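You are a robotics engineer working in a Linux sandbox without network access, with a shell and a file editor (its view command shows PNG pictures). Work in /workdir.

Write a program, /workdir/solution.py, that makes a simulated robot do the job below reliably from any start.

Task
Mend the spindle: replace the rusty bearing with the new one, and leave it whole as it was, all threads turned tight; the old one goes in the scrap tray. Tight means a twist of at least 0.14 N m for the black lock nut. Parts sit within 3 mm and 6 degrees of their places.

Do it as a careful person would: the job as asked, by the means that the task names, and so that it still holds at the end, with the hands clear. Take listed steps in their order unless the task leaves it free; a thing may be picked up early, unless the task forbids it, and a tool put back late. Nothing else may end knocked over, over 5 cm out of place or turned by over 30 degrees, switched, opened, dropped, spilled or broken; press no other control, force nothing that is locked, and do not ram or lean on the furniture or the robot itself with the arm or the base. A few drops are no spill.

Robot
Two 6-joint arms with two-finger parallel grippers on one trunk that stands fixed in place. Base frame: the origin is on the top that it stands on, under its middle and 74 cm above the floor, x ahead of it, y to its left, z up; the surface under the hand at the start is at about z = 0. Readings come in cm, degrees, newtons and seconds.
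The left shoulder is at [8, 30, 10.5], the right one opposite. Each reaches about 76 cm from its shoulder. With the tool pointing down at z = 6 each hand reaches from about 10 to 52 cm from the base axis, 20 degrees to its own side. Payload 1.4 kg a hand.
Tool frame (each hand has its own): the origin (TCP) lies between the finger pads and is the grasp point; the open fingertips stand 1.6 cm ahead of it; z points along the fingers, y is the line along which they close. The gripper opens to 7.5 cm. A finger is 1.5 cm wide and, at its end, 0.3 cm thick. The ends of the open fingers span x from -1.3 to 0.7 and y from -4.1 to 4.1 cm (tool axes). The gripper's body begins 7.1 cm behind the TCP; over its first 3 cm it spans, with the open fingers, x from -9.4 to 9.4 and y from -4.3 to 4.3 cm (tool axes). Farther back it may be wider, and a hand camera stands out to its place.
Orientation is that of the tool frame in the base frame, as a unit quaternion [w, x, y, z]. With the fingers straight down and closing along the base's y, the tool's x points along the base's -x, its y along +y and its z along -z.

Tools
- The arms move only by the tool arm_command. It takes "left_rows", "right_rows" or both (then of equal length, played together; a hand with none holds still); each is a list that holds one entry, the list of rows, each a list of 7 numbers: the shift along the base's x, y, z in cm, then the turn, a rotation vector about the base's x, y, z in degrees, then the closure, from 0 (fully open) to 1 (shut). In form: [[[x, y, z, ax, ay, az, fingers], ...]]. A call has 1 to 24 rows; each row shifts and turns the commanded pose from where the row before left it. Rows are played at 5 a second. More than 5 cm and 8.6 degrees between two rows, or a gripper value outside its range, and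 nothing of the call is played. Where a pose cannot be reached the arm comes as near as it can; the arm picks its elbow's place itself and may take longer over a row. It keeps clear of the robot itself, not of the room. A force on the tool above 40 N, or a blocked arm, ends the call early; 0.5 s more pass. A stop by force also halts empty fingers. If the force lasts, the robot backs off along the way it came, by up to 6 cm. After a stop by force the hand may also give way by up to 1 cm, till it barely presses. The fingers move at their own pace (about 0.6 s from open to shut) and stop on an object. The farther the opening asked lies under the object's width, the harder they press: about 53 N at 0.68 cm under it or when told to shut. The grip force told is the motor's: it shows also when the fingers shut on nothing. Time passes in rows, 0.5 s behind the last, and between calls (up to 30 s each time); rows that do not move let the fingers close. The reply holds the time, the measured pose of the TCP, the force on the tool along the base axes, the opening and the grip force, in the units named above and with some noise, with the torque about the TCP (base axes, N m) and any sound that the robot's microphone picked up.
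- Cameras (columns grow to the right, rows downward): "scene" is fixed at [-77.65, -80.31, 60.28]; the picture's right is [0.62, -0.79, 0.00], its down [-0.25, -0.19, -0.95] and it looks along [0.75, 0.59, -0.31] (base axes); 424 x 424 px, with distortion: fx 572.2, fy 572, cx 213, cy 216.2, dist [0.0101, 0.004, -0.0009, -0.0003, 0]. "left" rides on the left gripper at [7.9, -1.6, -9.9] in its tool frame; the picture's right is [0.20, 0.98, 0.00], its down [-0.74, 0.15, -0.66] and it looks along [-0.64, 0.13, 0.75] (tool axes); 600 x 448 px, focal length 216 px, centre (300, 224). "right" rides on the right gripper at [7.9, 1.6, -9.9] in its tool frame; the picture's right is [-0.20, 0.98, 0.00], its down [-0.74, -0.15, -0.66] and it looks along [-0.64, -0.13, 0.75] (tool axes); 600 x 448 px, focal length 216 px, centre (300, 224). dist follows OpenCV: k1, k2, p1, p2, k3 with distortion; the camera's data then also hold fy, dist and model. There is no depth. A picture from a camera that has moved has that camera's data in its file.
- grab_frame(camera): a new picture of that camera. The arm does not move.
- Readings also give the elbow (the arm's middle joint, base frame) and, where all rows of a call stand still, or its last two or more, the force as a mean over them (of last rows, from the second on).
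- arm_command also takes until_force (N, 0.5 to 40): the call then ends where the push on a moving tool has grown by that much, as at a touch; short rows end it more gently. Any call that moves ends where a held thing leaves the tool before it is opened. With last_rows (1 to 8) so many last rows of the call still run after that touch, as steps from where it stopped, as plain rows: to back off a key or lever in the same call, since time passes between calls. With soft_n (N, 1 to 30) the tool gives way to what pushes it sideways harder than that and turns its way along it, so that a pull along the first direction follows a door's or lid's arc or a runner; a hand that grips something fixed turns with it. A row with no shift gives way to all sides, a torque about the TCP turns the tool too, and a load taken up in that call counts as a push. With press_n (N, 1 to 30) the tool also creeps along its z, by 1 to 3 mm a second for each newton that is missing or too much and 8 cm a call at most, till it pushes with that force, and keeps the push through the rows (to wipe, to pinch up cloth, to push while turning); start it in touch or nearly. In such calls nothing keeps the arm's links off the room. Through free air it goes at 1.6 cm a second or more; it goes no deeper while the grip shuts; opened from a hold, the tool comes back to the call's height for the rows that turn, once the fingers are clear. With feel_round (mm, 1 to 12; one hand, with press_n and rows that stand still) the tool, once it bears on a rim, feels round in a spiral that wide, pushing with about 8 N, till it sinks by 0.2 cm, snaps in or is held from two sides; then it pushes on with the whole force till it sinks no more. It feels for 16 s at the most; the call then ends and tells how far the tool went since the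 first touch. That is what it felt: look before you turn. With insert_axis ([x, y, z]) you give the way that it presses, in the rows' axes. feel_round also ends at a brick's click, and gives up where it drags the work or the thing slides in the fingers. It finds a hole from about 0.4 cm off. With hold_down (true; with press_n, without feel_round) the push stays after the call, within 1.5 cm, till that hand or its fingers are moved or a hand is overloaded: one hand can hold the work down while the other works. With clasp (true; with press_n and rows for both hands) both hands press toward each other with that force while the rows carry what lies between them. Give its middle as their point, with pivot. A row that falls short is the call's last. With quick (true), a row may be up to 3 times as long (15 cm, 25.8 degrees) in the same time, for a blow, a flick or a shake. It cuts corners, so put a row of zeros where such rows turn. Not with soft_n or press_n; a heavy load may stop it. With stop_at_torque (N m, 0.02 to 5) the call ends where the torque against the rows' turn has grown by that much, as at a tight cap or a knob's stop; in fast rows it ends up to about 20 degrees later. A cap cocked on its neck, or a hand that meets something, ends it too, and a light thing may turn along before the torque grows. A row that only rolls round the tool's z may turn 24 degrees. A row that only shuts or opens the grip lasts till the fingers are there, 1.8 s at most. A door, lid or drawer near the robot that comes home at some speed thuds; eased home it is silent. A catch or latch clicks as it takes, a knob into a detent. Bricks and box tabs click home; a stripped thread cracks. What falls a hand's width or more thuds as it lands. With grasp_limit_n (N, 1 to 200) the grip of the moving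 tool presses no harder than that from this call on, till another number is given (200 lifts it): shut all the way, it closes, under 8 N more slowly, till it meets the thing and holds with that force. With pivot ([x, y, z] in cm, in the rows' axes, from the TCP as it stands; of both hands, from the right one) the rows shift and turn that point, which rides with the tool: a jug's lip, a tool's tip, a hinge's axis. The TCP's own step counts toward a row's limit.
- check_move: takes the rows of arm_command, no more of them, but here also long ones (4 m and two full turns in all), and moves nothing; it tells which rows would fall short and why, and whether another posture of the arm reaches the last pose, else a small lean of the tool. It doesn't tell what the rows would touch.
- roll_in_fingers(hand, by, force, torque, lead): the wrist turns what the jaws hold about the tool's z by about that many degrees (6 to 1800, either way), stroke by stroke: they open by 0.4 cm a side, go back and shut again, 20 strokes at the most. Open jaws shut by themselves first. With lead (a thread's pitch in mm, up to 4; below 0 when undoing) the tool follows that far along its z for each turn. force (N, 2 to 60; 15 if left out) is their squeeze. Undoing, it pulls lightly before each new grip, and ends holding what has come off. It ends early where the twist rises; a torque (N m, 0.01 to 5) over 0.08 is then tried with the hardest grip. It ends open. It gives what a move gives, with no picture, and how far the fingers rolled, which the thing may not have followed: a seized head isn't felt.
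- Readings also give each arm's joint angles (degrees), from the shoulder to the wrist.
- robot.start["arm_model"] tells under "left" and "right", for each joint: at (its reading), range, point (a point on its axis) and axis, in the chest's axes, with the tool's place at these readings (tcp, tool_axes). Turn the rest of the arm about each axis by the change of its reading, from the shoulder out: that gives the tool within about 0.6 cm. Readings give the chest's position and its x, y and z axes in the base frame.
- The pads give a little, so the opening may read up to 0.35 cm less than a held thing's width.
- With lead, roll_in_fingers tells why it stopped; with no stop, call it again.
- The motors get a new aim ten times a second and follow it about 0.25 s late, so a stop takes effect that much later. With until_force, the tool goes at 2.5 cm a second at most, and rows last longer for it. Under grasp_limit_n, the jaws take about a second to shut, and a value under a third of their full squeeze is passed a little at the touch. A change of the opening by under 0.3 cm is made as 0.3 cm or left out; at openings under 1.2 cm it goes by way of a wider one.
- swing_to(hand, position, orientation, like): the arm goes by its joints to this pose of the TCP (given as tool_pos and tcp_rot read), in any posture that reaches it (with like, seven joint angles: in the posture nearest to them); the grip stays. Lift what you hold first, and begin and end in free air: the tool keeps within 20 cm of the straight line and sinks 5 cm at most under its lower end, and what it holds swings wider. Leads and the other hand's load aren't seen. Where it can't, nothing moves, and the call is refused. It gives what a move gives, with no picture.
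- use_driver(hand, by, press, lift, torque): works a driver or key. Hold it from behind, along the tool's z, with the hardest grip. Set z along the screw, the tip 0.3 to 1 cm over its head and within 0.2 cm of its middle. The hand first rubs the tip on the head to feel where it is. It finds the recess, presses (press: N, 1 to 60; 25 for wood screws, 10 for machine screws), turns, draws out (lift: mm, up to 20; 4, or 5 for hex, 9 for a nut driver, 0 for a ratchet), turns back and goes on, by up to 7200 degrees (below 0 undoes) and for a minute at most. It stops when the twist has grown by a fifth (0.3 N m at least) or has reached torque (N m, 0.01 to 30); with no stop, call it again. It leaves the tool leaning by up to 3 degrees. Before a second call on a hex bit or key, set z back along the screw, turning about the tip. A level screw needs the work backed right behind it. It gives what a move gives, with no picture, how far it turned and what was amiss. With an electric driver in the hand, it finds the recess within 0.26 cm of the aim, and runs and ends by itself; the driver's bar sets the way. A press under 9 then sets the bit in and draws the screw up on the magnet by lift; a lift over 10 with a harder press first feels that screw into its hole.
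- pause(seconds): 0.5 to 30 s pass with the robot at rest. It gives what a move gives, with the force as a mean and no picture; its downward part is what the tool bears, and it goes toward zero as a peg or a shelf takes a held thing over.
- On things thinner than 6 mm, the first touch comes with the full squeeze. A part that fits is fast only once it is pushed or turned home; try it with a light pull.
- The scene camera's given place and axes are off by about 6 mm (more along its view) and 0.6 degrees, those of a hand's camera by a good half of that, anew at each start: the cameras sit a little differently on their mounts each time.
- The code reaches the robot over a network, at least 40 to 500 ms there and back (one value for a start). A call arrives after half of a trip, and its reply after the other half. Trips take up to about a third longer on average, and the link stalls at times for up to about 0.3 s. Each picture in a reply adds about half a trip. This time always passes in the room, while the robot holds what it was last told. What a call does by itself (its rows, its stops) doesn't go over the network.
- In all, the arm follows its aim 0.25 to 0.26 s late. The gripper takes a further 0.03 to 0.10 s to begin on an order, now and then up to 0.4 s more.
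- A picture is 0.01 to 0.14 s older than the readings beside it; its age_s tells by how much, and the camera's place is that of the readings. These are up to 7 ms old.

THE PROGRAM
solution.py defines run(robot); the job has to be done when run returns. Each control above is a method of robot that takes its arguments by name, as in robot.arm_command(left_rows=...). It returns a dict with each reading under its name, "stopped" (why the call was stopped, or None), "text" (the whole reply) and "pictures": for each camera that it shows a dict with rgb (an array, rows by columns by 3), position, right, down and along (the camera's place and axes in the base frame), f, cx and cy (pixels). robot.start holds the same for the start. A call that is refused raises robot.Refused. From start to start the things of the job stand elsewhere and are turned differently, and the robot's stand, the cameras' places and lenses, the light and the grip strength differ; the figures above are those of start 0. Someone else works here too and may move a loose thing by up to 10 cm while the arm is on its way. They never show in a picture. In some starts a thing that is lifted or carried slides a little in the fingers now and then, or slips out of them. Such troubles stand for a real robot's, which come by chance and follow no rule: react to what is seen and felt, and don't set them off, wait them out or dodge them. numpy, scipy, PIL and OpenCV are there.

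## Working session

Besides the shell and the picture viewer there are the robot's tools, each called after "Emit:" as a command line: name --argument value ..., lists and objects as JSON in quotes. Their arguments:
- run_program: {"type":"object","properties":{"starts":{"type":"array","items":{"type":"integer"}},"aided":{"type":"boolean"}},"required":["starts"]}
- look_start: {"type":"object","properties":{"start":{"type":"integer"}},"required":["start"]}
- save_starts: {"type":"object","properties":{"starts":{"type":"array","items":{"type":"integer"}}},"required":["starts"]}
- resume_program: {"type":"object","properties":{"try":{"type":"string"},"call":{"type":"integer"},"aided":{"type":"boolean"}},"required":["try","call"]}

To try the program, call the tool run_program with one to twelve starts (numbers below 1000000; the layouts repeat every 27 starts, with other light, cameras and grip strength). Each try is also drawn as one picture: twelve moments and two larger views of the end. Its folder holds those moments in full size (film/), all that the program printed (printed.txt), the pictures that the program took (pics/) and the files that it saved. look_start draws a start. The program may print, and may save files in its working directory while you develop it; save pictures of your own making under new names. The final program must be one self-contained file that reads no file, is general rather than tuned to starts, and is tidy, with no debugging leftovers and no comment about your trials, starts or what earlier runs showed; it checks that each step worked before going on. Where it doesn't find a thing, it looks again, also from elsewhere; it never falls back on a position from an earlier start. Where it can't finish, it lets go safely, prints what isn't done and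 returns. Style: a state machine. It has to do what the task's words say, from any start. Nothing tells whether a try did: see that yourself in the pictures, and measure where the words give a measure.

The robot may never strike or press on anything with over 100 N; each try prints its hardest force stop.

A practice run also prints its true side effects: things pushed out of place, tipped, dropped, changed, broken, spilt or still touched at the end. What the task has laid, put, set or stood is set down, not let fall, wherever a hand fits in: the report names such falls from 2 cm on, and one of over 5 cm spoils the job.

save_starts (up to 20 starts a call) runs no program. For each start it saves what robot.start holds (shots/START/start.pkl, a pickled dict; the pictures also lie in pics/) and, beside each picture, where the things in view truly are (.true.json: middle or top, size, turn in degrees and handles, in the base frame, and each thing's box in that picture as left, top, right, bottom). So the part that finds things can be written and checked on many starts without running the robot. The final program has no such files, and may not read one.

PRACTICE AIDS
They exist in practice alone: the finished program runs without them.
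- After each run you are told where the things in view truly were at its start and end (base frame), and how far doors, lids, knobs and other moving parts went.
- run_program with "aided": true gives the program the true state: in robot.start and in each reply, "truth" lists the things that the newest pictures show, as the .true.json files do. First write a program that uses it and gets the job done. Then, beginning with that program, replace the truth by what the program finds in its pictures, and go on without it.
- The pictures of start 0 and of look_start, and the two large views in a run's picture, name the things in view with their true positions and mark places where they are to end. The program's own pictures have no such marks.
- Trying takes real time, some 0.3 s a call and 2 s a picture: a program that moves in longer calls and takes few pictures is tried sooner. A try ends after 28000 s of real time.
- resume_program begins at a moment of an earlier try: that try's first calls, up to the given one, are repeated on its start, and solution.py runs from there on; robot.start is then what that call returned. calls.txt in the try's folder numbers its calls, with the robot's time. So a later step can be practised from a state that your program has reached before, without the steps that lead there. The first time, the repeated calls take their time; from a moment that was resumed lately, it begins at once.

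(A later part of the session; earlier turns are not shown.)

Emit:
run_program --starts '[132,133,134,135,136,137,138,139,140,141,142,143]'

```text
start 132: the program ran to its end; ended at 1191 s after 522 calls; force stops 0; side effects: none; picture: runs/053_start132/film.png
truly, at the start (base frame, cm): new bearing middle [12.7, 13.6, 0.7], turned -10.0 degrees; steel spacer sleeve middle [14.0, -5.0, 9.3], turned -90.0 degrees; red bearing middle [14.0, -5.0, 10.6], turned -90.0 degrees; black flinger ring middle [14.0, -5.0, 11.7], turned -90.0 degrees; toothed pulley middle [14.0, -5.0, 12.9], turned -90.0 degrees; brass thrust collar middle [14.0, -5.0, 14.1], turned -90.0 degrees; black lock nut middle [14.0, -5.0, 15.2], turned -90.0 degrees; rusty bearing middle [14.0, -5.0, 7.9], turned -90.0 degrees; scrap top [21.0, -35.0, 0.4], turned -90.0 degrees; oil can middle [47.0, 40.0, 9.3], turned -90.0 degrees; scrap tray middle [21.0, -35.0, 1.5], turned -90.0 degrees; yellow-marked valve body middle [34.5, -53.0, 2.5], turned -90.0 degrees; leaflet middle [37.5, 3.3, 13.3], turned -90.0 degrees
truly, at the end (base frame, cm): new bearing middle [14.0, -5.0, 7.9], turned -43.0 degrees; steel spacer sleeve middle [14.0, -5.0, 9.3], turned -99.0 degrees; red bearing middle [14.0, -5.0, 10.6], turned -172.0 degrees; black flinger ring middle [14.0, -5.0, 11.7], turned -174.0 degrees; toothed pulley middle [14.0, -5.0, 12.9], turned -177.0 degrees; brass thrust collar middle [14.0, -5.0, 14.1], turned -177.0 degrees; black lock nut middle [14.0, -5.0, 15.2], turned 166.0 degrees; rusty bearing middle [20.7, -35.1, 1.1], turned 154.0 degrees; scrap top [21.0, -35.0, 0.4], turned -90.0 degrees; scrap tray middle [21.0, -35.0, 1.5], turned -90.0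 degrees; oil can middle [47.0, 40.0, 9.3], turned -90.0 degrees; yellow-marked valve body middle [34.5, -53.0, 2.5], turned -90.0 degrees; leaflet middle [37.5, 3.3, 13.3], turned -90.0 degrees
The spindle is mended and the rusty bearing is in the scrap tray.

start 133: the program ran to its end; ended at 491 s after 304 calls; force stops 0; side effects: none; picture: runs/053_start133/film.png
truly, at the start (base frame, cm): new bearing middle [16.1, 23.9, 0.7], turned 75.0 degrees; steel spacer sleeve middle [14.0, 5.0, 9.3], turned -90.0 degrees; red bearing middle [14.0, 5.0, 10.6], turned -90.0 degrees; black flinger ring middle [14.0, 5.0, 11.7], turned -90.0 degrees; toothed pulley middle [14.0, 5.0, 12.9], turned -90.0 degrees; brass thrust collar middle [14.0, 5.0, 14.1], turned -90.0 degrees; black lock nut middle [14.0, 5.0, 15.2], turned -90.0 degrees; rusty bearing middle [14.0, 5.0, 7.9], turned -90.0 degrees; yellow-marked valve body middle [34.5, -43.0, 2.5], turned -90.0 degrees; leaflet middle [41.6, 14.6, 13.3], turned -99.0 degrees; scrap tray middle [21.0, -25.0, 1.5], turned -90.0 degrees; oil can middle [47.0, 50.0, 9.3], turned -90.0 degrees
truly, at the end (base frame, cm): new bearing middle [16.1, 23.9, 0.7], turned 75.0 degrees; red bearing middle [29.5, 48.2, 0.6], turned 16.0 degrees; toothed pulley middle [25.3, 17.3, 0.8], turned -53.0 degrees; brass thrust collar middle [22.0, 48.9, 0.4], turned 25.0 degrees; black lock nut middle [25.7, 42.4, 0.6], turned -98.0 degrees; rusty bearing middle [20.9, -25.2, 1.1], turned -169.0 degrees; scrap top [21.0, -25.0, 0.4], turned -90.0 degrees; scrap tray middle [21.0, -25.0, 1.5], turned -90.0 degrees; yellow-marked valve body middle [34.5, -43.0, 2.5], turned -90.0 degrees; leaflet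 middle [41.6, 14.6, 13.3], turned -99.0 degrees
put_on: the left arm was stopped on its way
put_on: the left arm was stopped on its way
put_on: the left arm was stopped on its way
put_on: the left arm was stopped on its way
put_on: the left arm was stopped on its way
put_on: the left arm was stopped on its way
Not done: the new bearing is not on the spindle; the spacer sleeve is not on the spindle; the red bearing is not on the spindle; the flinger ring is not on the spindle; the toothed pulley is not on the spindle; the thrust collar is not on the spindle; the lock nut is not on the spindle; the lock nut has not been tightened.

start 134: the program ran to its end; ended at 887 s after 492 calls; force stops 0; side effects: none; picture: runs/053_start134/film.png
truly, at the start (base frame, cm): new bearing middle [28.0, 19.4, 0.7], turned 155.0 degrees; steel spacer sleeve middle [14.0, -5.0, 9.3], turned -90.0 degrees; red bearing middle [14.0, -5.0, 10.6], turned -90.0 degrees; black flinger ring middle [14.0, -5.0, 11.7], turned -90.0 degrees; toothed pulley middle [14.0, -5.0, 12.9], turned -90.0 degrees; brass thrust collar middle [14.0, -5.0, 14.1], turned -90.0 degrees; black lock nut middle [14.0, -5.0, 15.2], turned -90.0 degrees; rusty bearing middle [14.0, -5.0, 7.9], turned -90.0 degrees; scrap top [21.0, -35.0, 0.4], turned -90.0 degrees; oil can middle [47.0, 40.0, 9.3], turned -90.0 degrees; scrap tray middle [21.0, -35.0, 1.5], turned -90.0 degrees; leaflet middle [44.9, -17.1, 13.3], turned -101.0 degrees; yellow-marked valve body middle [34.5, -53.0, 2.5], turned -90.0 degrees
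truly, at the end (base frame, cm): new bearing middle [14.0, -5.0, 7.9], turned 103.0 degrees; steel spacer sleeve middle [14.0, -5.0, 9.3], turned -91.0 degrees; red bearing middle [14.0, -5.0, 10.6], turned -91.0 degrees; black flinger ring middle [14.0, -5.0, 11.7], turned -93.0 degrees; toothed pulley middle [14.0, -5.0, 12.9], turned -91.0 degrees; brass thrust collar middle [14.0, -5.0, 14.1], turned -92.0 degrees; black lock nut middle [14.0, -5.0, 15.2], turned 168.0 degrees; rusty bearing middle [20.7, -34.8, 1.1], turned 137.0 degrees; scrap top [21.0, -35.0, 0.4], turned -90.0 degrees; scrap tray middle [21.0, -35.0, 1.5], turned -90.0 degrees; leaflet middle [44.9, -17.1, 13.3], turned -101.0 degrees; oil can middle [47.0, 40.0, 9.3], turned -90.0 degrees; yellow-marked valve body middle [34.5, -53.0, 2.5], turned -90.0 degrees
The spindle is mended and the rusty bearing is in the scrap tray.

start 135: the program ran to its end; ended at 1050 s after 480 calls; force stops 0; side effects: none; picture: runs/053_start135/film.png
truly, at the start (base frame, cm): new bearing middle [24.2, 21.0, 0.7], turned 67.0 degrees; steel spacer sleeve middle [14.0, -5.0, 9.3], turned -90.0 degrees; red bearing middle [14.0, -5.0, 10.6], turned -90.0 degrees; black flinger ring middle [14.0, -5.0, 11.7], turned -90.0 degrees; toothed pulley middle [14.0, -5.0, 12.9], turned -90.0 degrees; brass thrust collar middle [14.0, -5.0, 14.1], turned -90.0 degrees; black lock nut middle [14.0, -5.0, 15.2], turned -90.0 degrees; rusty bearing middle [14.0, -5.0, 7.9], turned -90.0 degrees; scrap top [21.0, -35.0, 0.4], turned -90.0 degrees; oil can middle [47.0, 40.0, 9.3], turned -90.0 degrees; scrap tray middle [21.0, -35.0, 1.5], turned -90.0 degrees; leaflet middle [44.6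, -13.8, 13.3], turned -106.0 degrees; yellow-marked valve body middle [34.5, -53.0, 2.5], turned -90.0 degrees
truly, at the end (base frame, cm): new bearing middle [14.0, -5.0, 7.9], turned -3.0 degrees; steel spacer sleeve middle [14.0, -5.0, 9.3], turned -93.0 degrees; red bearing middle [14.0, -5.0, 10.6], turned -129.0 degrees; black flinger ring middle [14.0, -5.0, 11.7], turned -131.0 degrees; toothed pulley middle [14.0, -5.0, 12.9], turned -131.0 degrees; brass thrust collar middle [14.0, -5.0, 14.1], turned -131.0 degrees; black lock nut middle [14.0, -5.0, 15.2], turned -61.0 degrees; rusty bearing middle [20.7, -34.9, 1.1], turned 155.0 degrees; scrap top [21.0, -35.0, 0.4], turned -90.0 degrees; scrap tray middle [21.0, -35.0, 1.5], turned -90.0 degrees; leaflet middle [44.6, -13.8, 13.3], turned -106.0 degrees; oil can middle [47.0, 40.0, 9.3], turned -90.0 degrees; yellow-marked valve body middle [34.5, -53.0, 2.5], turned -90.0 degrees
The spindle is mended and the rusty bearing is in the scrap tray.

start 136: the program ran to its end; ended at 1097 s after 526 calls; force stops 0; side effects: none; picture: runs/053_start136/film.png
truly, at the start (base frame, cm): new bearing middle [7.5, 8.2, 0.7], turned 159.0 degrees; steel spacer sleeve middle [14.0, -5.0, 9.3], turned -90.0 degrees; red bearing middle [14.0, -5.0, 10.6], turned -90.0 degrees; black flinger ring middle [14.0, -5.0, 11.7], turned -90.0 degrees; toothed pulley middle [14.0, -5.0, 12.9], turned -90.0 degrees; brass thrust collar middle [14.0, -5.0, 14.1], turned -90.0 degrees; black lock nut middle [14.0, -5.0, 15.2], turned -90.0 degrees; rusty bearing middle [14.0, -5.0, 7.9], turned -90.0 degrees; scrap top [21.0, -35.0, 0.4], turned -90.0 degrees; oil can middle [47.0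, 40.0, 9.3], turned -90.0 degrees; scrap tray middle [21.0, -35.0, 1.5], turned -90.0 degrees; leaflet middle [45.0, -8.4, 13.3], turned -102.0 degrees; yellow-marked valve body middle [34.5, -53.0, 2.5], turned -90.0 degrees
truly, at the end (base frame, cm): new bearing middle [14.0, -5.0, 7.9], turned 148.0 degrees; steel spacer sleeve middle [14.0, -5.0, 9.3], turned -89.0 degrees; red bearing middle [14.0, -5.0, 10.6], turned -89.0 degrees; black flinger ring middle [14.0, -5.0, 11.7], turned -89.0 degrees; toothed pulley middle [14.0, -5.0, 12.9], turned -90.0 degrees; brass thrust collar middle [14.0, -5.0, 14.1], turned -89.0 degrees; black lock nut middle [14.0, -5.0, 15.2], turned 169.0 degrees; rusty bearing middle [20.7, -35.4, 1.1], turned 158.0 degrees; scrap top [21.0, -35.0, 0.4], turned -90.0 degrees; scrap tray middle [21.0, -35.0, 1.5], turned -90.0 degrees; oil can middle [47.0, 40.0, 9.3], turned -90.0 degrees; yellow-marked valve body middle [34.5, -53.0, 2.5], turned -90.0 degrees; leaflet middle [45.0, -8.4, 13.3], turned -102.0 degrees
take_off: the fingers did not get round the flinger ring
The spindle is mended and the rusty bearing is in the scrap tray.

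start 137: the program ran to its end; ended at 938 s after 549 calls; force stops 0; side effects: none; picture: runs/053_start137/film.png
truly, at the start (base frame, cm): new bearing middle [5.1, 15.5, 0.7], turned 68.0 degrees; steel spacer sleeve middle [14.0, -5.0, 9.3], turned -90.0 degrees; red bearing middle [14.0, -5.0, 10.6], turned -90.0 degrees; black flinger ring middle [14.0, -5.0, 11.7], turned -90.0 degrees; toothed pulley middle [14.0, -5.0, 12.9], turned -90.0 degrees; brass thrust collar middle [14.0, -5.0, 14.1], turned -90.0 degrees; black lock nut middle [14.0, -5.0, 15.2], turned -90.0 degrees; rusty bearing middle [14.0, -5.0, 7.9], turned -90.0 degrees; scrap top [21.0, -35.0, 0.4], turned -90.0 degrees; oil can middle [47.0, 40.0, 9.3], turned -90.0 degrees; scrap tray middle [21.0, -35.0, 1.5], turned -90.0 degrees; yellow-marked valve body middle [34.5, -53.0, 2.5], turned -90.0 degrees; leaflet middle [43.7, 6.1, 13.3], turned -95.0 degrees
truly, at the end (base frame, cm): new bearing middle [14.0, -5.0, 7.9], turned 51.0 degrees; steel spacer sleeve middle [14.0, -5.0, 9.3], turned -92.0 degrees; red bearing middle [14.0, -5.0, 10.6], turned -91.0 degrees; black flinger ring middle [14.0, -5.0, 11.7], turned -91.0 degrees; toothed pulley middle [14.0, -5.0, 12.9], turned -92.0 degrees; brass thrust collar middle [14.0, -5.0, 14.1], turned -92.0 degrees; black lock nut middle [14.0, -5.0, 15.2], turned 163.0 degrees; rusty bearing middle [20.8, -35.1, 1.1], turned 157.0 degrees; scrap top [21.0, -35.0, 0.4], turned -90.0 degrees; scrap tray middle [21.0, -35.0, 1.5], turned -90.0 degrees; oil can middle [47.0, 40.0, 9.3], turned -90.0 degrees; yellow-marked valve body middle [34.5, -53.0, 2.5], turned -90.0 degrees; leaflet middle [43.7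, 6.1, 13.3], turned -95.0 degrees
The spindle is mended and the rusty bearing is in the scrap tray.

start 138: the program ran to its end; ended at 960 s after 595 calls; force stops 0; side effects: none; picture: runs/053_start138/film.png
truly, at the start (base frame, cm): new bearing middle [4.9, 14.9, 0.7], turned -21.0 degrees; steel spacer sleeve middle [14.0, 5.0, 9.3], turned -90.0 degrees; red bearing middle [14.0, 5.0, 10.6], turned -90.0 degrees; black flinger ring middle [14.0, 5.0, 11.7], turned -90.0 degrees; toothed pulley middle [14.0, 5.0, 12.9], turned -90.0 degrees; brass thrust collar middle [14.0, 5.0, 14.1], turned -90.0 degrees; black lock nut middle [14.0, 5.0, 15.2], turned -90.0 degrees; rusty bearing middle [14.0, 5.0, 7.9], turned -90.0 degrees; scrap top [21.0, -25.0, 0.4], turned -90.0 degrees; scrap tray middle [21.0, -25.0, 1.5], turned -90.0 degrees; yellow-marked valve body middle [34.5, -43.0, 2.5], turned -90.0 degrees; oil can middle [47.0, 50.0, 9.3], turned -90.0 degrees; leaflet middle [40.8, -3.0, 13.3], turned -82.0 degrees
truly, at the end (base frame, cm): new bearing middle [14.0, 5.0, 7.9], turned -24.0 degrees; steel spacer sleeve middle [14.0, 5.0, 9.3], turned -86.0 degrees; red bearing middle [14.0, 5.0, 10.6], turned -86.0 degrees; black flinger ring middle [14.0, 5.0, 11.7], turned -86.0 degrees; toothed pulley middle [14.0, 5.0, 12.9], turned -86.0 degrees; brass thrust collar middle [14.0, 5.0, 14.1], turned -86.0 degrees; black lock nut middle [14.0, 5.0, 15.2], turned 160.0 degrees; rusty bearing middle [21.0, -25.1, 1.1], turned 177.0 degrees; scrap top [21.0, -25.0, 0.4], turned -90.0 degrees; scrap tray middle [21.0, -25.0, 1.5], turned -90.0 degrees; yellow-marked valve body middle [34.5, -43.0, 2.5], turned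 -90.0 degrees; oil can middle [47.0, 50.0, 9.3], turned -90.0 degrees; leaflet middle [40.8, -3.0, 13.3], turned -82.0 degrees
take_off: the rusty bearing has left the fingers
pick: the left arm was stopped on its way
The spindle is mended and the rusty bearing is in the scrap tray.

start 139: the program ran to its end; ended at 428 s after 170 calls; force stops 0; side effects: none; picture: runs/053_start139/film.png
truly, at the start (base frame, cm): new bearing middle [23.3, 3.6, 0.7], turned -91.0 degrees; steel spacer sleeve middle [14.0, -10.0, 9.3], turned -90.0 degrees; red bearing middle [14.0, -10.0, 10.6], turned -90.0 degrees; black flinger ring middle [14.0, -10.0, 11.7], turned -90.0 degrees; toothed pulley middle [14.0, -10.0, 12.9], turned -90.0 degrees; brass thrust collar middle [14.0, -10.0, 14.1], turned -90.0 degrees; black lock nut middle [14.0, -10.0, 15.2], turned -90.0 degrees; rusty bearing middle [14.0, -10.0, 7.9], turned -90.0 degrees; scrap top [21.0, -40.0, 0.4], turned -90.0 degrees; oil can middle [47.0, 35.0, 9.3], turned -90.0 degrees; scrap tray middle [21.0, -40.0, 1.5], turned -90.0 degrees; leaflet middle [42.8, -10.8, 13.3], turned -81.0 degrees; yellow-marked valve body middle [34.5, -58.0, 2.5], turned -90.0 degrees
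truly, at the end (base frame, cm): new bearing middle [23.3, 3.6, 0.7], turned -91.0 degrees; steel spacer sleeve middle [14.0, -10.0, 9.3], turned -90.0 degrees; red bearing middle [14.0, -10.0, 10.6], turned -90.0 degrees; black flinger ring middle [14.0, -10.0, 11.7], turned -90.0 degrees; toothed pulley middle [14.0, -10.0, 12.9], turned -90.0 degrees; brass thrust collar middle [14.0, -10.0, 14.1], turned -90.0 degrees; black lock nut middle [14.0, -10.0, 16.1], turned 169.0 degrees; rusty bearing middle [14.0, -10.0, 7.9], turned -90.0 degrees; scrap top [21.0, -40.0, 0.4], turned -90.0 degrees; scrap tray middle [21.0, -40.0, 1.5], turned -90.0 degrees; oil can middle [47.0, 35.0, 9.3], turned -90.0 degrees; leaflet middle [42.8, -10.8, 13.3], turned -81.0 degrees; yellow-marked valve body middle [34.5, -58.0, 2.5], turned -90.0 degrees
take_off: the lock nut sticks on the shaft
unscrew: the fingers missed the nut
unscrew: the fingers missed the nut
unscrew: the fingers missed the nut
unscrew: the fingers missed the nut
unscrew: the fingers missed the nut
unscrew: the fingers missed the nut
Not done: the rusty bearing is not in the scrap tray; the new bearing is not on the spindle; the lock nut has not been tightened.

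start 140: the program ran to its end; ended at 868 s after 475 calls; force stops 0; side effects: none; picture: runs/053_start140/film.png
truly, at the start (base frame, cm): new bearing middle [17.4, 18.2, 0.7], turned 57.0 degrees; steel spacer sleeve middle [14.0, 5.0, 9.3], turned -90.0 degrees; red bearing middle [14.0, 5.0, 10.6], turned -90.0 degrees; black flinger ring middle [14.0, 5.0, 11.7], turned -90.0 degrees; toothed pulley middle [14.0, 5.0, 12.9], turned -90.0 degrees; brass thrust collar middle [14.0, 5.0, 14.1], turned -90.0 degrees; black lock nut middle [14.0, 5.0, 15.2], turned -90.0 degrees; rusty bearing middle [14.0, 5.0, 7.9], turned -90.0 degrees; scrap top [21.0, -25.0, 0.4], turned -90.0 degrees; yellow-marked valve body middle [34.5, -43.0, 2.5], turned -90.0 degrees; oil can middle [47.0, 50.0, 9.3], turned -90.0 degrees; scrap tray middle [21.0, -25.0, 1.5], turned -90.0 degrees; leaflet middle [45.5, 0.4, 13.3], turned -92.0 degrees
truly, at the end (base frame, cm): new bearing middle [14.0, 5.0, 7.9], turned -3.0 degrees; steel spacer sleeve middle [14.0, 5.0, 9.3], turned -89.0 degrees; red bearing middle [14.0, 5.0, 10.6], turned -89.0 degrees; black flinger ring middle [14.0, 5.0, 11.7], turned -87.0 degrees; toothed pulley middle [14.0, 5.0, 12.9], turned -90.0 degrees; brass thrust collar middle [14.0, 5.0, 14.1], turned -90.0 degrees; black lock nut middle [14.0, 5.0, 15.2], turned 159.0 degrees; rusty bearing middle [20.9, -25.1, 1.1], turned 175.0 degrees; scrap top [21.0, -25.0, 0.4], turned -90.0 degrees; scrap tray middle [21.0, -25.0, 1.5], turned -90.0 degrees; yellow-marked valve body middle [34.5, -43.0, 2.5], turned -90.0 degrees; oil can middle [47.0, 50.0, 9.3], turned -90.0 degrees; leaflet middle [45.5, 0.4, 13.3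], turned -92.0 degrees
The spindle is mended and the rusty bearing is in the scrap tray.

start 141: the program ran to its end; ended at 1027 s after 552 calls; force stops 0; side effects: none; picture: runs/053_start141/film.png
truly, at the start (base frame, cm): new bearing middle [20.1, 17.6, 0.7], turned 180.0 degrees; steel spacer sleeve middle [14.0, -5.0, 9.3], turned -90.0 degrees; red bearing middle [14.0, -5.0, 10.6], turned -90.0 degrees; black flinger ring middle [14.0, -5.0, 11.7], turned -90.0 degrees; toothed pulley middle [14.0, -5.0, 12.9], turned -90.0 degrees; brass thrust collar middle [14.0, -5.0, 14.1], turned -90.0 degrees; black lock nut middle [14.0, -5.0, 15.2], turned -90.0 degrees; rusty bearing middle [14.0, -5.0, 7.9], turned -90.0 degrees; scrap top [21.0, -35.0, 0.4], turned -90.0 degrees; oil can middle [47.0, 40.0, 9.3], turned -90.0 degrees; scrap tray middle [21.0, -35.0, 1.5], turned -90.0 degrees; yellow-marked valve body middle [34.5, -53.0, 2.5], turned -90.0 degrees; leaflet middle [45.5, -4.2, 13.3], turned -82.0 degrees
truly, at the end (base frame, cm): new bearing middle [14.0, -5.0, 7.9], turned 122.0 degrees; steel spacer sleeve middle [14.0, -5.0, 9.3], turned -91.0 degrees; red bearing middle [14.0, -5.0, 10.6], turned -88.0 degrees; black flinger ring middle [14.0, -5.0, 11.7], turned -89.0 degrees; toothed pulley middle [14.0, -5.0, 12.9], turned -91.0 degrees; brass thrust collar middle [14.0, -5.0, 14.1], turned -91.0 degrees; black lock nut middle [14.0, -5.0, 15.2], turned 164.0 degrees; rusty bearing middle [20.8, -35.1, 1.1], turned 152.0 degrees; scrap top [21.0, -35.0, 0.4], turned -90.0 degrees; scrap tray middle [21.0, -35.0, 1.5], turned -90.0 degrees; oil can middle [47.0, 40.0, 9.3], turned -90.0 degrees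; yellow-marked valve body middle [34.5, -53.0, 2.5], turned -90.0 degrees; leaflet middle [45.5, -4.2, 13.3], turned -82.0 degrees
put_on: the red bearing does not go down the shaft
The spindle is mended and the rusty bearing is in the scrap tray.

start 142: the program ran to its end; ended at 927 s after 507 calls; force stops 0; side effects: none; picture: runs/053_start142/film.png
truly, at the start (base frame, cm): new bearing middle [17.6, 7.9, 0.7], turned -54.0 degrees; steel spacer sleeve middle [14.0, -10.0, 9.3], turned -90.0 degrees; red bearing middle [14.0, -10.0, 10.6], turned -90.0 degrees; black flinger ring middle [14.0, -10.0, 11.7], turned -90.0 degrees; toothed pulley middle [14.0, -10.0, 12.9], turned -90.0 degrees; brass thrust collar middle [14.0, -10.0, 14.1], turned -90.0 degrees; black lock nut middle [14.0, -10.0, 15.2], turned -90.0 degrees; rusty bearing middle [14.0, -10.0, 7.9], turned -90.0 degrees; scrap top [21.0, -40.0, 0.4], turned -90.0 degrees; oil can middle [47.0, 35.0, 9.3], turned -90.0 degrees; scrap tray middle [21.0, -40.0, 1.5], turned -90.0 degrees; leaflet middle [47.7, -4.0, 13.3], turned -79.0 degrees; yellow-marked valve body middle [34.5, -58.0, 2.5], turned -90.0 degrees
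truly, at the end (base frame, cm): new bearing middle [14.0, -10.0, 7.9], turned -69.0 degrees; steel spacer sleeve middle [14.0, -10.0, 9.3], turned -93.0 degrees; red bearing middle [14.0, -10.0, 10.6], turned -91.0 degrees; black flinger ring middle [14.0, -10.0, 11.7], turned -92.0 degrees; toothed pulley middle [14.0, -10.0, 12.9], turned -91.0 degrees; brass thrust collar middle [14.0, -10.0, 14.1], turned -91.0 degrees; black lock nut middle [14.0, -10.0, 15.2], turned 170.0 degrees; rusty bearing middle [20.5, -39.9, 1.1], turned 153.0 degrees; scrap top [21.0, -40.0, 0.4], turned -90.0 degrees; scrap tray middle [21.0, -40.0, 1.5], turned -90.0 degrees; oil can middle [47.0, 35.0, 9.3], turned -90.0 degrees; yellow-marked valve body middle [34.5, -58.0, 2.5], turned -90.0 degrees; leaflet middle [47.7, -4.0, 13.3], turned -79.0 degrees
The spindle is mended and the rusty bearing is in the scrap tray.

start 143: the program ran to its end; ended at 899 s after 506 calls; force stops 0; side effects: none; picture: runs/053_start143/film.png
truly, at the start (base frame, cm): new bearing middle [22.5, 5.6, 0.7], turned -17.0 degrees; steel spacer sleeve middle [14.0, -5.0, 9.3], turned -90.0 degrees; red bearing middle [14.0, -5.0, 10.6], turned -90.0 degrees; black flinger ring middle [14.0, -5.0, 11.7], turned -90.0 degrees; toothed pulley middle [14.0, -5.0, 12.9], turned -90.0 degrees; brass thrust collar middle [14.0, -5.0, 14.1], turned -90.0 degrees; black lock nut middle [14.0, -5.0, 15.2], turned -90.0 degrees; rusty bearing middle [14.0, -5.0, 7.9], turned -90.0 degrees; scrap top [21.0, -35.0, 0.4], turned -90.0 degrees; oil can middle [47.0, 40.0, 9.3], turned -90.0 degrees; scrap tray middle [21.0, -35.0, 1.5], turned -90.0 degrees; yellow-marked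 valve body middle [34.5, -53.0, 2.5], turned -90.0 degrees; leaflet middle [46.6, -3.9, 13.3], turned -79.0 degrees
truly, at the end (base frame, cm): new bearing middle [14.0, -5.0, 7.9], turned -36.0 degrees; steel spacer sleeve middle [14.0, -5.0, 9.3], turned -92.0 degrees; red bearing middle [14.0, -5.0, 10.6], turned -88.0 degrees; black flinger ring middle [14.0, -5.0, 11.7], turned -93.0 degrees; toothed pulley middle [14.0, -5.0, 12.9], turned -90.0 degrees; brass thrust collar middle [14.0, -5.0, 14.1], turned -90.0 degrees; black lock nut middle [14.0, -5.0, 15.2], turned 172.0 degrees; rusty bearing middle [20.5, -35.0, 1.1], turned 154.0 degrees; scrap top [21.0, -35.0, 0.4], turned -90.0 degrees; scrap tray middle [21.0, -35.0, 1.5], turned -90.0 degrees; oil can middle [47.0, 40.0, 9.3], turned -90.0 degrees; yellow-marked valve body middle [34.5, -53.0, 2.5], turned -90.0 degrees; leaflet middle [46.6, -3.9, 13.3], turned -79.0 degrees
pick: the red bearing is not where it was
The spindle is mended and the rusty bearing is in the scrap tray.
```

View /workdir/runs/053_start133/film.png

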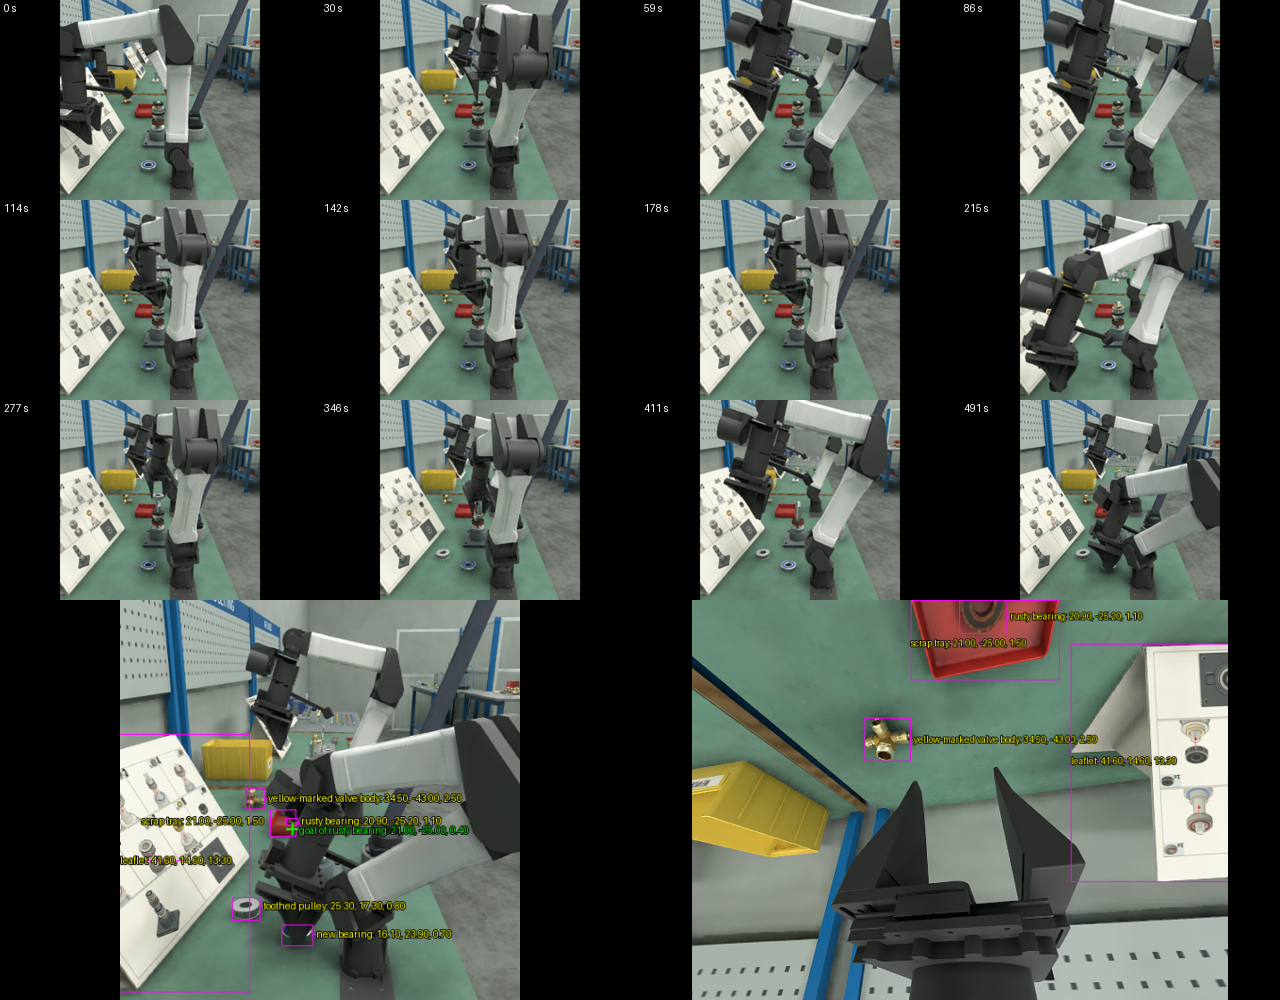

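View /workdir/runs/053_start139/film.png

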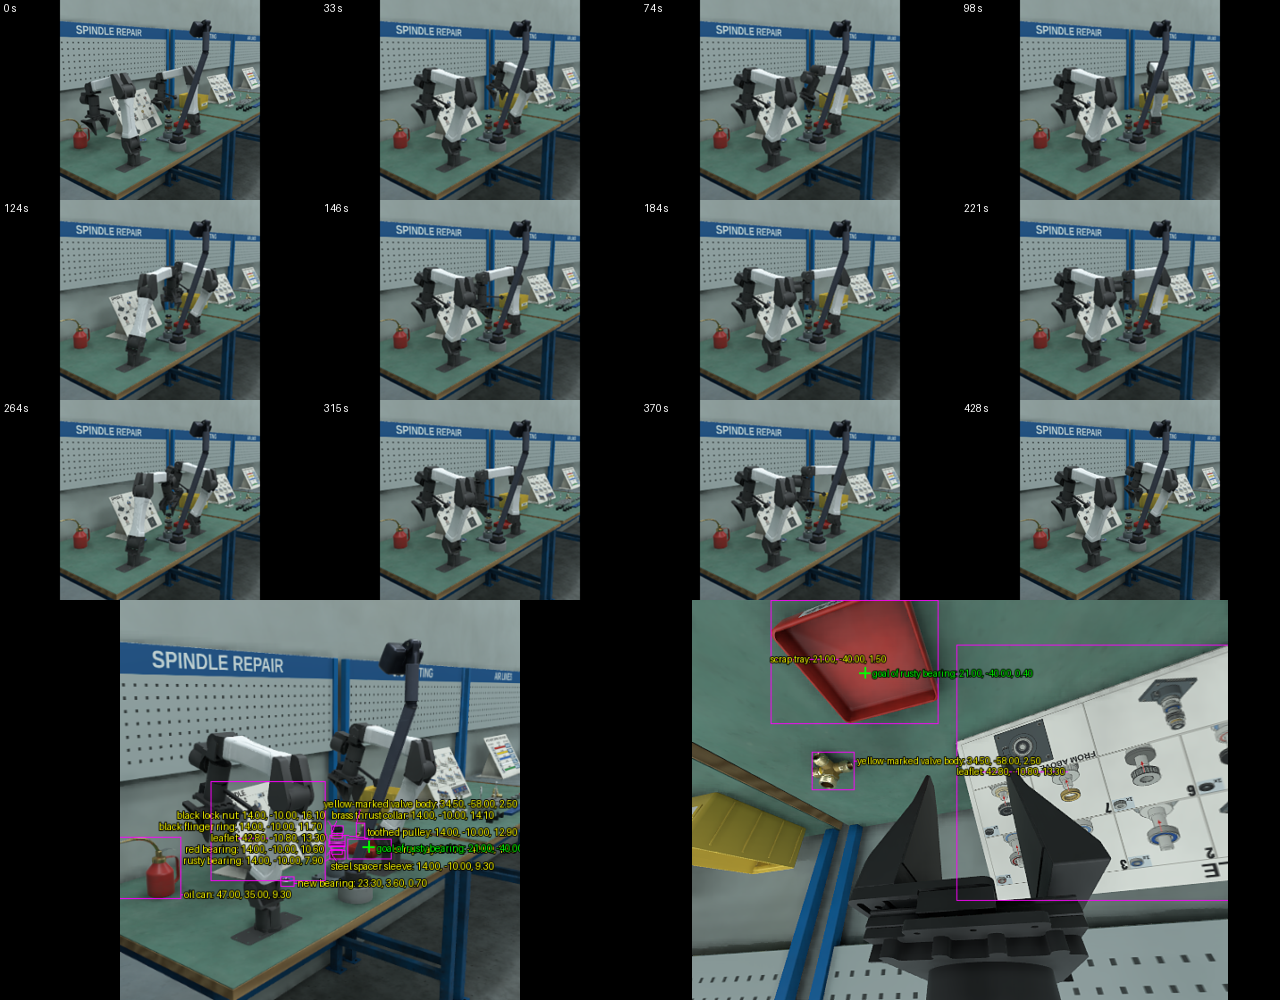

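```bash
cd /workdir && cat src/f_job.py | head -330
```

```text
# --------------------------------------------------------------------------------------- job

class Job:
    """The state machine. Each state is a method that checks its own result and returns the next state."""

    PITCH = 25           # the tool's lean that keeps the gripper's body off the shaft
    SWEEP = 110          # half of one stroke on the nut
    TWIST = .33          # N m that the nut is tightened with, beyond the wrist's friction
    PATIENCE = 6         # how often one step may fail
    MOST_STATES = 400    # how many states the whole job may pass through

    def __init__(self, robot):
        self.calibration = Calibration()
        self.left, self.right = (Arm(robot, hand, self.calibration) for hand in ("left", "right"))
        self.stack, self.rise = [RUSTY] + MENDED[1:], 0.      # rise: of the top part, above its seat
        self.arm, self.bench = self.left, Bench(self.calibration, self.stack)
        self.spindle_seen, self.calibrated = False, set()
        self.missing, self.laid = [NEW], set()                # parts to look for, and those on spots chosen for them
        self.lookouts = cycle(product((65, 40, 85, 55), (self.left, self.right)))
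        self.nut_engaged, self.scrapped, self.tight = True, False, False
        self.troubles, self.failures = (Trouble, robot.Refused), Counter()

    def run(self):
        state = self.retract
        for _ in range(self.MOST_STATES):
            try:
                state = state()
            except self.troubles as trouble:
                print("%s: %s" % (state.__name__, trouble))
                step = self.step(state)
                self.failures[step] += 1
                state = self.recover if self.failures[step] < self.PATIENCE else self.give_up
            if state is None:
                return
        self.give_up()

    def step(self, state):
        """What tells one use of a state from the others."""
        return state.__name__, len(self.stack), self.scrapped

    # what the states share

    @property
    def spindle(self):
        return self.calibration.spindle().p

    def on_shaft(self, level):
        return self.spindle + UP * level

    def nearest_arms(self, place):
        return sorted((self.left, self.right), key=lambda arm: arm.reach(place))

    def next_part(self):
        """The part to be scrapped or fitted next, if any."""
        if RUSTY in self.stack or NUT in self.stack:
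            return None
        return MENDED[len(self.stack)] if self.scrapped else RUSTY

    def overview(self, arm, bearing):
        return arm.facing(arm.point(17, bearing, 21), 18)

    def rest(self, arm):
        arm.travel(self.overview(arm, 0))

    def use(self, arm):
        """Makes this the working arm, after the other has drawn back."""
        if arm is not self.arm:
            self.rest(self.arm)
            self.arm = arm
        return arm

    def sight_spindle(self):
        """Takes a picture and calibrates the working arm by the spindle in it."""
        for _ in range(2):
            view = self.arm.look()
            if self.arm.locate_spindle(view, spindle_solid(self.stack, self.rise)):
                return view
        raise Trouble("the spindle does not look as expected")

    def height_on_shaft(self, view, part, lowest):
        """Where a part is seen on the shaft (the middle of its underside), or None."""
        frame, shaft = view.camera.inverse(), Solid([(*self.spindle[:2], .85, 0, SHAFT_TOP)])
        hidden = lambda points: view.behind_fingers(points) | shaft.blocks(view.camera.apply(points), view.camera.p)
        best, found = .52 if part is SLEEVE else .3, None        # the bare shaft looks much like the sleeve
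        for level in np.arange(lowest - .2, SHAFT_TOP + .2, .5):
            aside = within(.7 if level > SHAFT_TOP - .5 else .08, .08)
            places = self.on_shaft(level) + lattice(aside, aside, np.arange(0, .5, .05))
            scores = view.rate(part_solid(part), frame, places + UP * part.height / 2, hidden)
            scores -= .1 * span(places, self.spindle)
            if scores.max() > best:
                best, found = scores.max(), places[scores.argmax()]
        return found

    def check_grip(self):
        arm = self.arm
        if not arm.spans(arm.load.part):
            raise Trouble("the %s has left the fingers" % arm.load.part.name)

    def plan(self, arm, options, width, target=None):
        """The first of some (pose, ...) options that keeps clear of things and that the arm can reach."""
        rooms = [self.bench.clearance(option[0], width, target) for option in options]
        spare = .7 + .3 * self.failures[self.step(self.pick)]
        for least, most in ((1.2, np.inf), (.4, 1.2)):
            for option, room in zip(options, rooms):
                if least <= room <= most and arm.can_reach(option[0], spare):
                    return option
        return None

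    def swivels(self, arm):
        return [arm.side * swivel for swivel in (0, 20, 35, 50, -30, 70, -60, 95, -90)]

    def hover(self, place, swivel):
        """Brings the held part to a place in the air and takes a picture from there."""
        self.arm.travel(self.arm.placing(place, swivel))
        self.check_grip()
        view = self.arm.look()
        self.arm.locate_load(view)
        return view

    def lay_down(self, place, swivel, width):
        """Lowers the held part till it bears at a place, lets go, and notes where it then lies."""
        arm, part = self.arm, self.arm.load.part
        arm.slide(arm.placing(place + 1.5 * UP, swivel), until_force=15)
        arm.settle(arm.placing(place + 1.2 * UP, swivel), .3, .5, 2)
        for depth in (.5, .5, 1., 1.5):
            self.check_grip()
            arm.slide(arm.placing(place - depth * UP, swivel), pace=.4, until_force=9)
            height = arm.load_place[2] - place[2]
            if .25 - depth < height < .6:
                break
        if height > 1.2:
            raise Trouble("something is in the way of the " + part.name)
        laid = arm.load_place + UP * part.height / 2
        arm.release(width)
        self.missing.append(part)
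        arm.slide(arm.pose.shifted(4.5 * UP))
        view = arm.look()
        found = view.match_flat(part, laid, 1.5)
        if found is None:
            raise Trouble("the %s is not where it was laid" % part.name)
        self.record(part, found, view)
        self.laid.add(part)

    # states

    def retract(self):
        """Draws both hands back from where they start, narrow and outward, so that they hook nothing."""
        for arm in (self.right, self.left):
            arm.set_opening(1.5)
            aside = arm.pose.shifted([-2, 2.5 * arm.side, 1])
            if not arm.slide(aside, self.overview(arm, 10 * arm.side)):
                raise Trouble("the %s arm was stopped on its way" % arm.hand)
            arm.set_opening(arm.OPEN)
        return self.decide

    def decide(self):
        """Chooses the next step from where the parts are."""
        load, top = self.arm.load, self.stack[-1] if self.stack else None
        if not self.spindle_seen:
            return self.find_spindle
        if len(self.calibrated) < 2:
            return self.calibrate
        if load and abs(load.pitch) > 40:
            return self.tip_over
        if load and load.part is RUSTY:
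            return self.scrap
        if load:
            return self.put_on if load.part is self.next_part() and abs(load.pitch - self.PITCH) < 5 else self.park
        if not self.bench.tray:
            return self.find_tray
        if self.missing:
            return self.find_part
        if self.bench.askew():
            return self.pick
        if RUSTY in self.stack:
            return self.unscrew if self.nut_engaged else self.take_off
        if top and self.rise > (THREAD_LENGTH + .25 if top is NUT else .25):
            return self.take_off
        if top is not NUT:
            return self.pick
        if self.rise < THREAD_LENGTH / 2 and not self.nut_engaged:
            return self.take_sideways
        return self.finish if self.tight else self.screw

    def find_spindle(self):
        """Looks for the spindle with either hand, from other bearings each time, and once more facing it."""
        for _ in range(6):
            bearing, arm = next(self.lookouts)
            if self.spot_spindle(arm, -arm.side * bearing) and self.spot_spindle(arm, arm.bearing(self.spindle)):
                self.spindle_seen = True
                return self.decide
        raise Trouble("the spindle was not found")

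    def spot_spindle(self, arm, bearing):
        """Begins the calibration afresh with what looks most like the spindle from above a bearing."""
        def support(place):
            self.calibration.restart(place)
            return arm.locate_spindle(view, spindle_solid(self.stack))

        self.use(arm).travel(self.overview(arm, bearing))
        view = arm.look()
        places = [place + [0, 0, quarter] for place in view.spindle_places() for quarter in (0, 90)]
        return places and support(max(places, key=support)) and support(self.calibration.x[:3])

    def calibrate(self):
        """Looks at the spindle from several poses with one arm, and over that arm's side of the bench."""
        arm = self.use(self.arm if self.arm.hand not in self.calibrated else
                       self.left if self.arm is self.right else self.right)
        arm.travel(self.overview(arm, arm.bearing(self.spindle)))
        arm.locate_spindle(arm.look(), spindle_solid(self.stack))
        matched = 0
        for back, aside, z, pitch, swivel in ((4, 0, 21.5, 20, 0), (0, 2, 20.5, 25, -30), (2, -2, 20, 18, 35)):
            point = arm.point(arm.reach(self.spindle) - back, arm.bearing(self.spindle) + 2 * aside, z)
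            arm.slide(arm.facing(point, pitch, swivel))
            matched += arm.locate_spindle(arm.look(), spindle_solid(self.stack)) > 0
        if matched < 2 or not arm.mount_known:
            self.spindle_seen, self.calibrated = False, set()
            raise Trouble("the %s arm could not be calibrated" % arm.hand)
        self.calibrated.add(arm.hand)
        self.survey()
        return self.decide

    def survey(self):
        """Looks over the working arm's side of the bench."""
        for bearing in (-55, -5, 45):
            self.arm.travel(self.overview(self.arm, self.arm.side * bearing))
            self.take_stock(self.arm.look())

    def take_stock(self, view):
        """Notes the bare bench, the tray and the missing parts in a view from above."""
        self.bench.note(view)
        self.bench.tray = self.bench.tray or view.find_tray()
        for part in list(self.missing):
            pose = next((pose for pose in view.part_matches(part) if self.bench.is_new(view, part, pose)), None)
            if pose:
                self.record(part, pose, view)

    def record(self, part, pose, view):
        """Notes how a missing part was seen to lie. The rusty bearing is done with once it lies in the tray."""
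        self.missing.remove(part)
        self.laid.discard(part)
        if part is RUSTY and view.is_in_tray(pose.p):
            self.scrapped = True
        else:
            self.bench.parts[part] = self.bench.borne(part, pose, view.camera.p)

    def search(self, arms, found):
        """Looks over the bench, first from above, then toward the arms' feet, then far out, till found()."""
        def poses(arm):
            bearings = sorted(arm.side * np.arange(-90, 91, 45), key=lambda b: abs(b - arm.bearing(arm.pose.p)))
            yield [arm.facing(arm.point(17, b, 16), 4) for b in bearings]
            yield [arm.facing(arm.point(20, arm.side * b, 15), 0, arm.side * swivel)
                   for b, swivel in ((-10, -100), (-40, -100), (-25, 0), (-50, 100), (0, 100))]
            yield [arm.facing(arm.point(21, b, 27), 35) for b in bearings]

        for stage, arm in product(range(3), arms):
            for pose in list(poses(self.use(arm)))[stage]:
                if self.bench.clearance(pose, arm.OPEN) > 2:
                    arm.travel(pose)
                    self.take_stock(arm.look())
                    if found():
                        return True
        return False

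    def find_tray(self):
        if not self.search([self.right, self.left], lambda: self.bench.tray):
            raise Trouble("the scrap tray was not found")
        return self.decide

    def find_part(self):
        """Looks for a missing part on the shaft and all over the bench."""
        arm, part = self.arm, self.missing[0]
        arm.opening = arm.OPEN
        if arm.pose.p[2] < 10:
            arm.travel(Pose(at_height(arm.pose.p, 10), arm.pose.R))
        view = arm.look()
        self.take_stock(view)
        if part in self.missing and not any(other.seat >= part.seat for other in self.stack):
            arm.travel(arm.gripping(self.on_shaft(SHAFT_TOP + 2.2), 0, self.PITCH))
            view = self.sight_spindle()
            floor = self.stack[-1].seat + self.stack[-1].height if self.stack else RUSTY.seat
            place = self.height_on_shaft(view, part, floor)
            if place is not None and view.has_colour(part, Pose(place + UP * part.height / 2)):
                self.missing.remove(part)
                self.stack.append(part)
                self.rise = place[2] - part.seat
                return self.decide
            self.take_stock(view)
        arms = sorted((self.left, self.right), key=lambda other: other is not arm)
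        if part in self.missing and not self.search(arms, lambda: part not in self.missing):
            raise Trouble("the %s was not found" % part.name)
        return self.decide

    def reach_round_nut(self):
        """Brings the nearer hand upright round the nut."""
        arm = self.use(self.nearest_arms(self.spindle)[0])
        arm.opening = 2 * NUT.radius + 2
        arm.travel(arm.facing(self.on_shaft(arm.HIGH), 12))
        self.sight_spindle()
        arm.settle(arm.facing(self.on_shaft(arm.HIGH - .6), 8), .25, .5, 2)
        if not arm.slide(arm.facing(self.nut_grip(), 0), pace=1, until_force=15):
            raise Trouble("the fingers met something on their way round the nut")
        self.measure_nut()
        return arm

    def nut_grip(self):
        return self.on_shaft(NUT.seat + self.rise * .75 + 1.32)

    def measure_nut(self):
        place = self.height_on_shaft(self.sight_spindle(), NUT, NUT.seat)
        if place is None:
            raise Trouble("the nut was not seen")
        self.rise = np.clip(place[2] - NUT.seat, 0, THREAD_LENGTH)

    def stroke(self, way, squeeze, step=13., press=0., **options):
        """One stroke on the nut, undoing (1) or doing up (-1). Returns its angle and whether it ran to its end."""
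        arm = self.arm
        arm.twist(self.nut_grip(), -way * self.SWEEP)
        arm.settle(arm.facing(self.nut_grip(), 0, -way * self.SWEEP), .2, .3, 2)
        start, arm.opening = arm.swivel(), 2 * NUT.radius - squeeze
        ended = arm.twist(self.nut_grip(), way * self.SWEEP, way * .09 - press, step, **options)
        angle, gripped = abs(arm.swivel() - start), arm.spans(NUT)
        arm.opening = 2 * NUT.radius + 1.5
        if not gripped:
            raise Trouble("the fingers missed the nut")
        self.rise = np.clip(self.rise + way * angle / 360 * THREAD_PITCH, 0, THREAD_LENGTH)
        return angle, ended
```

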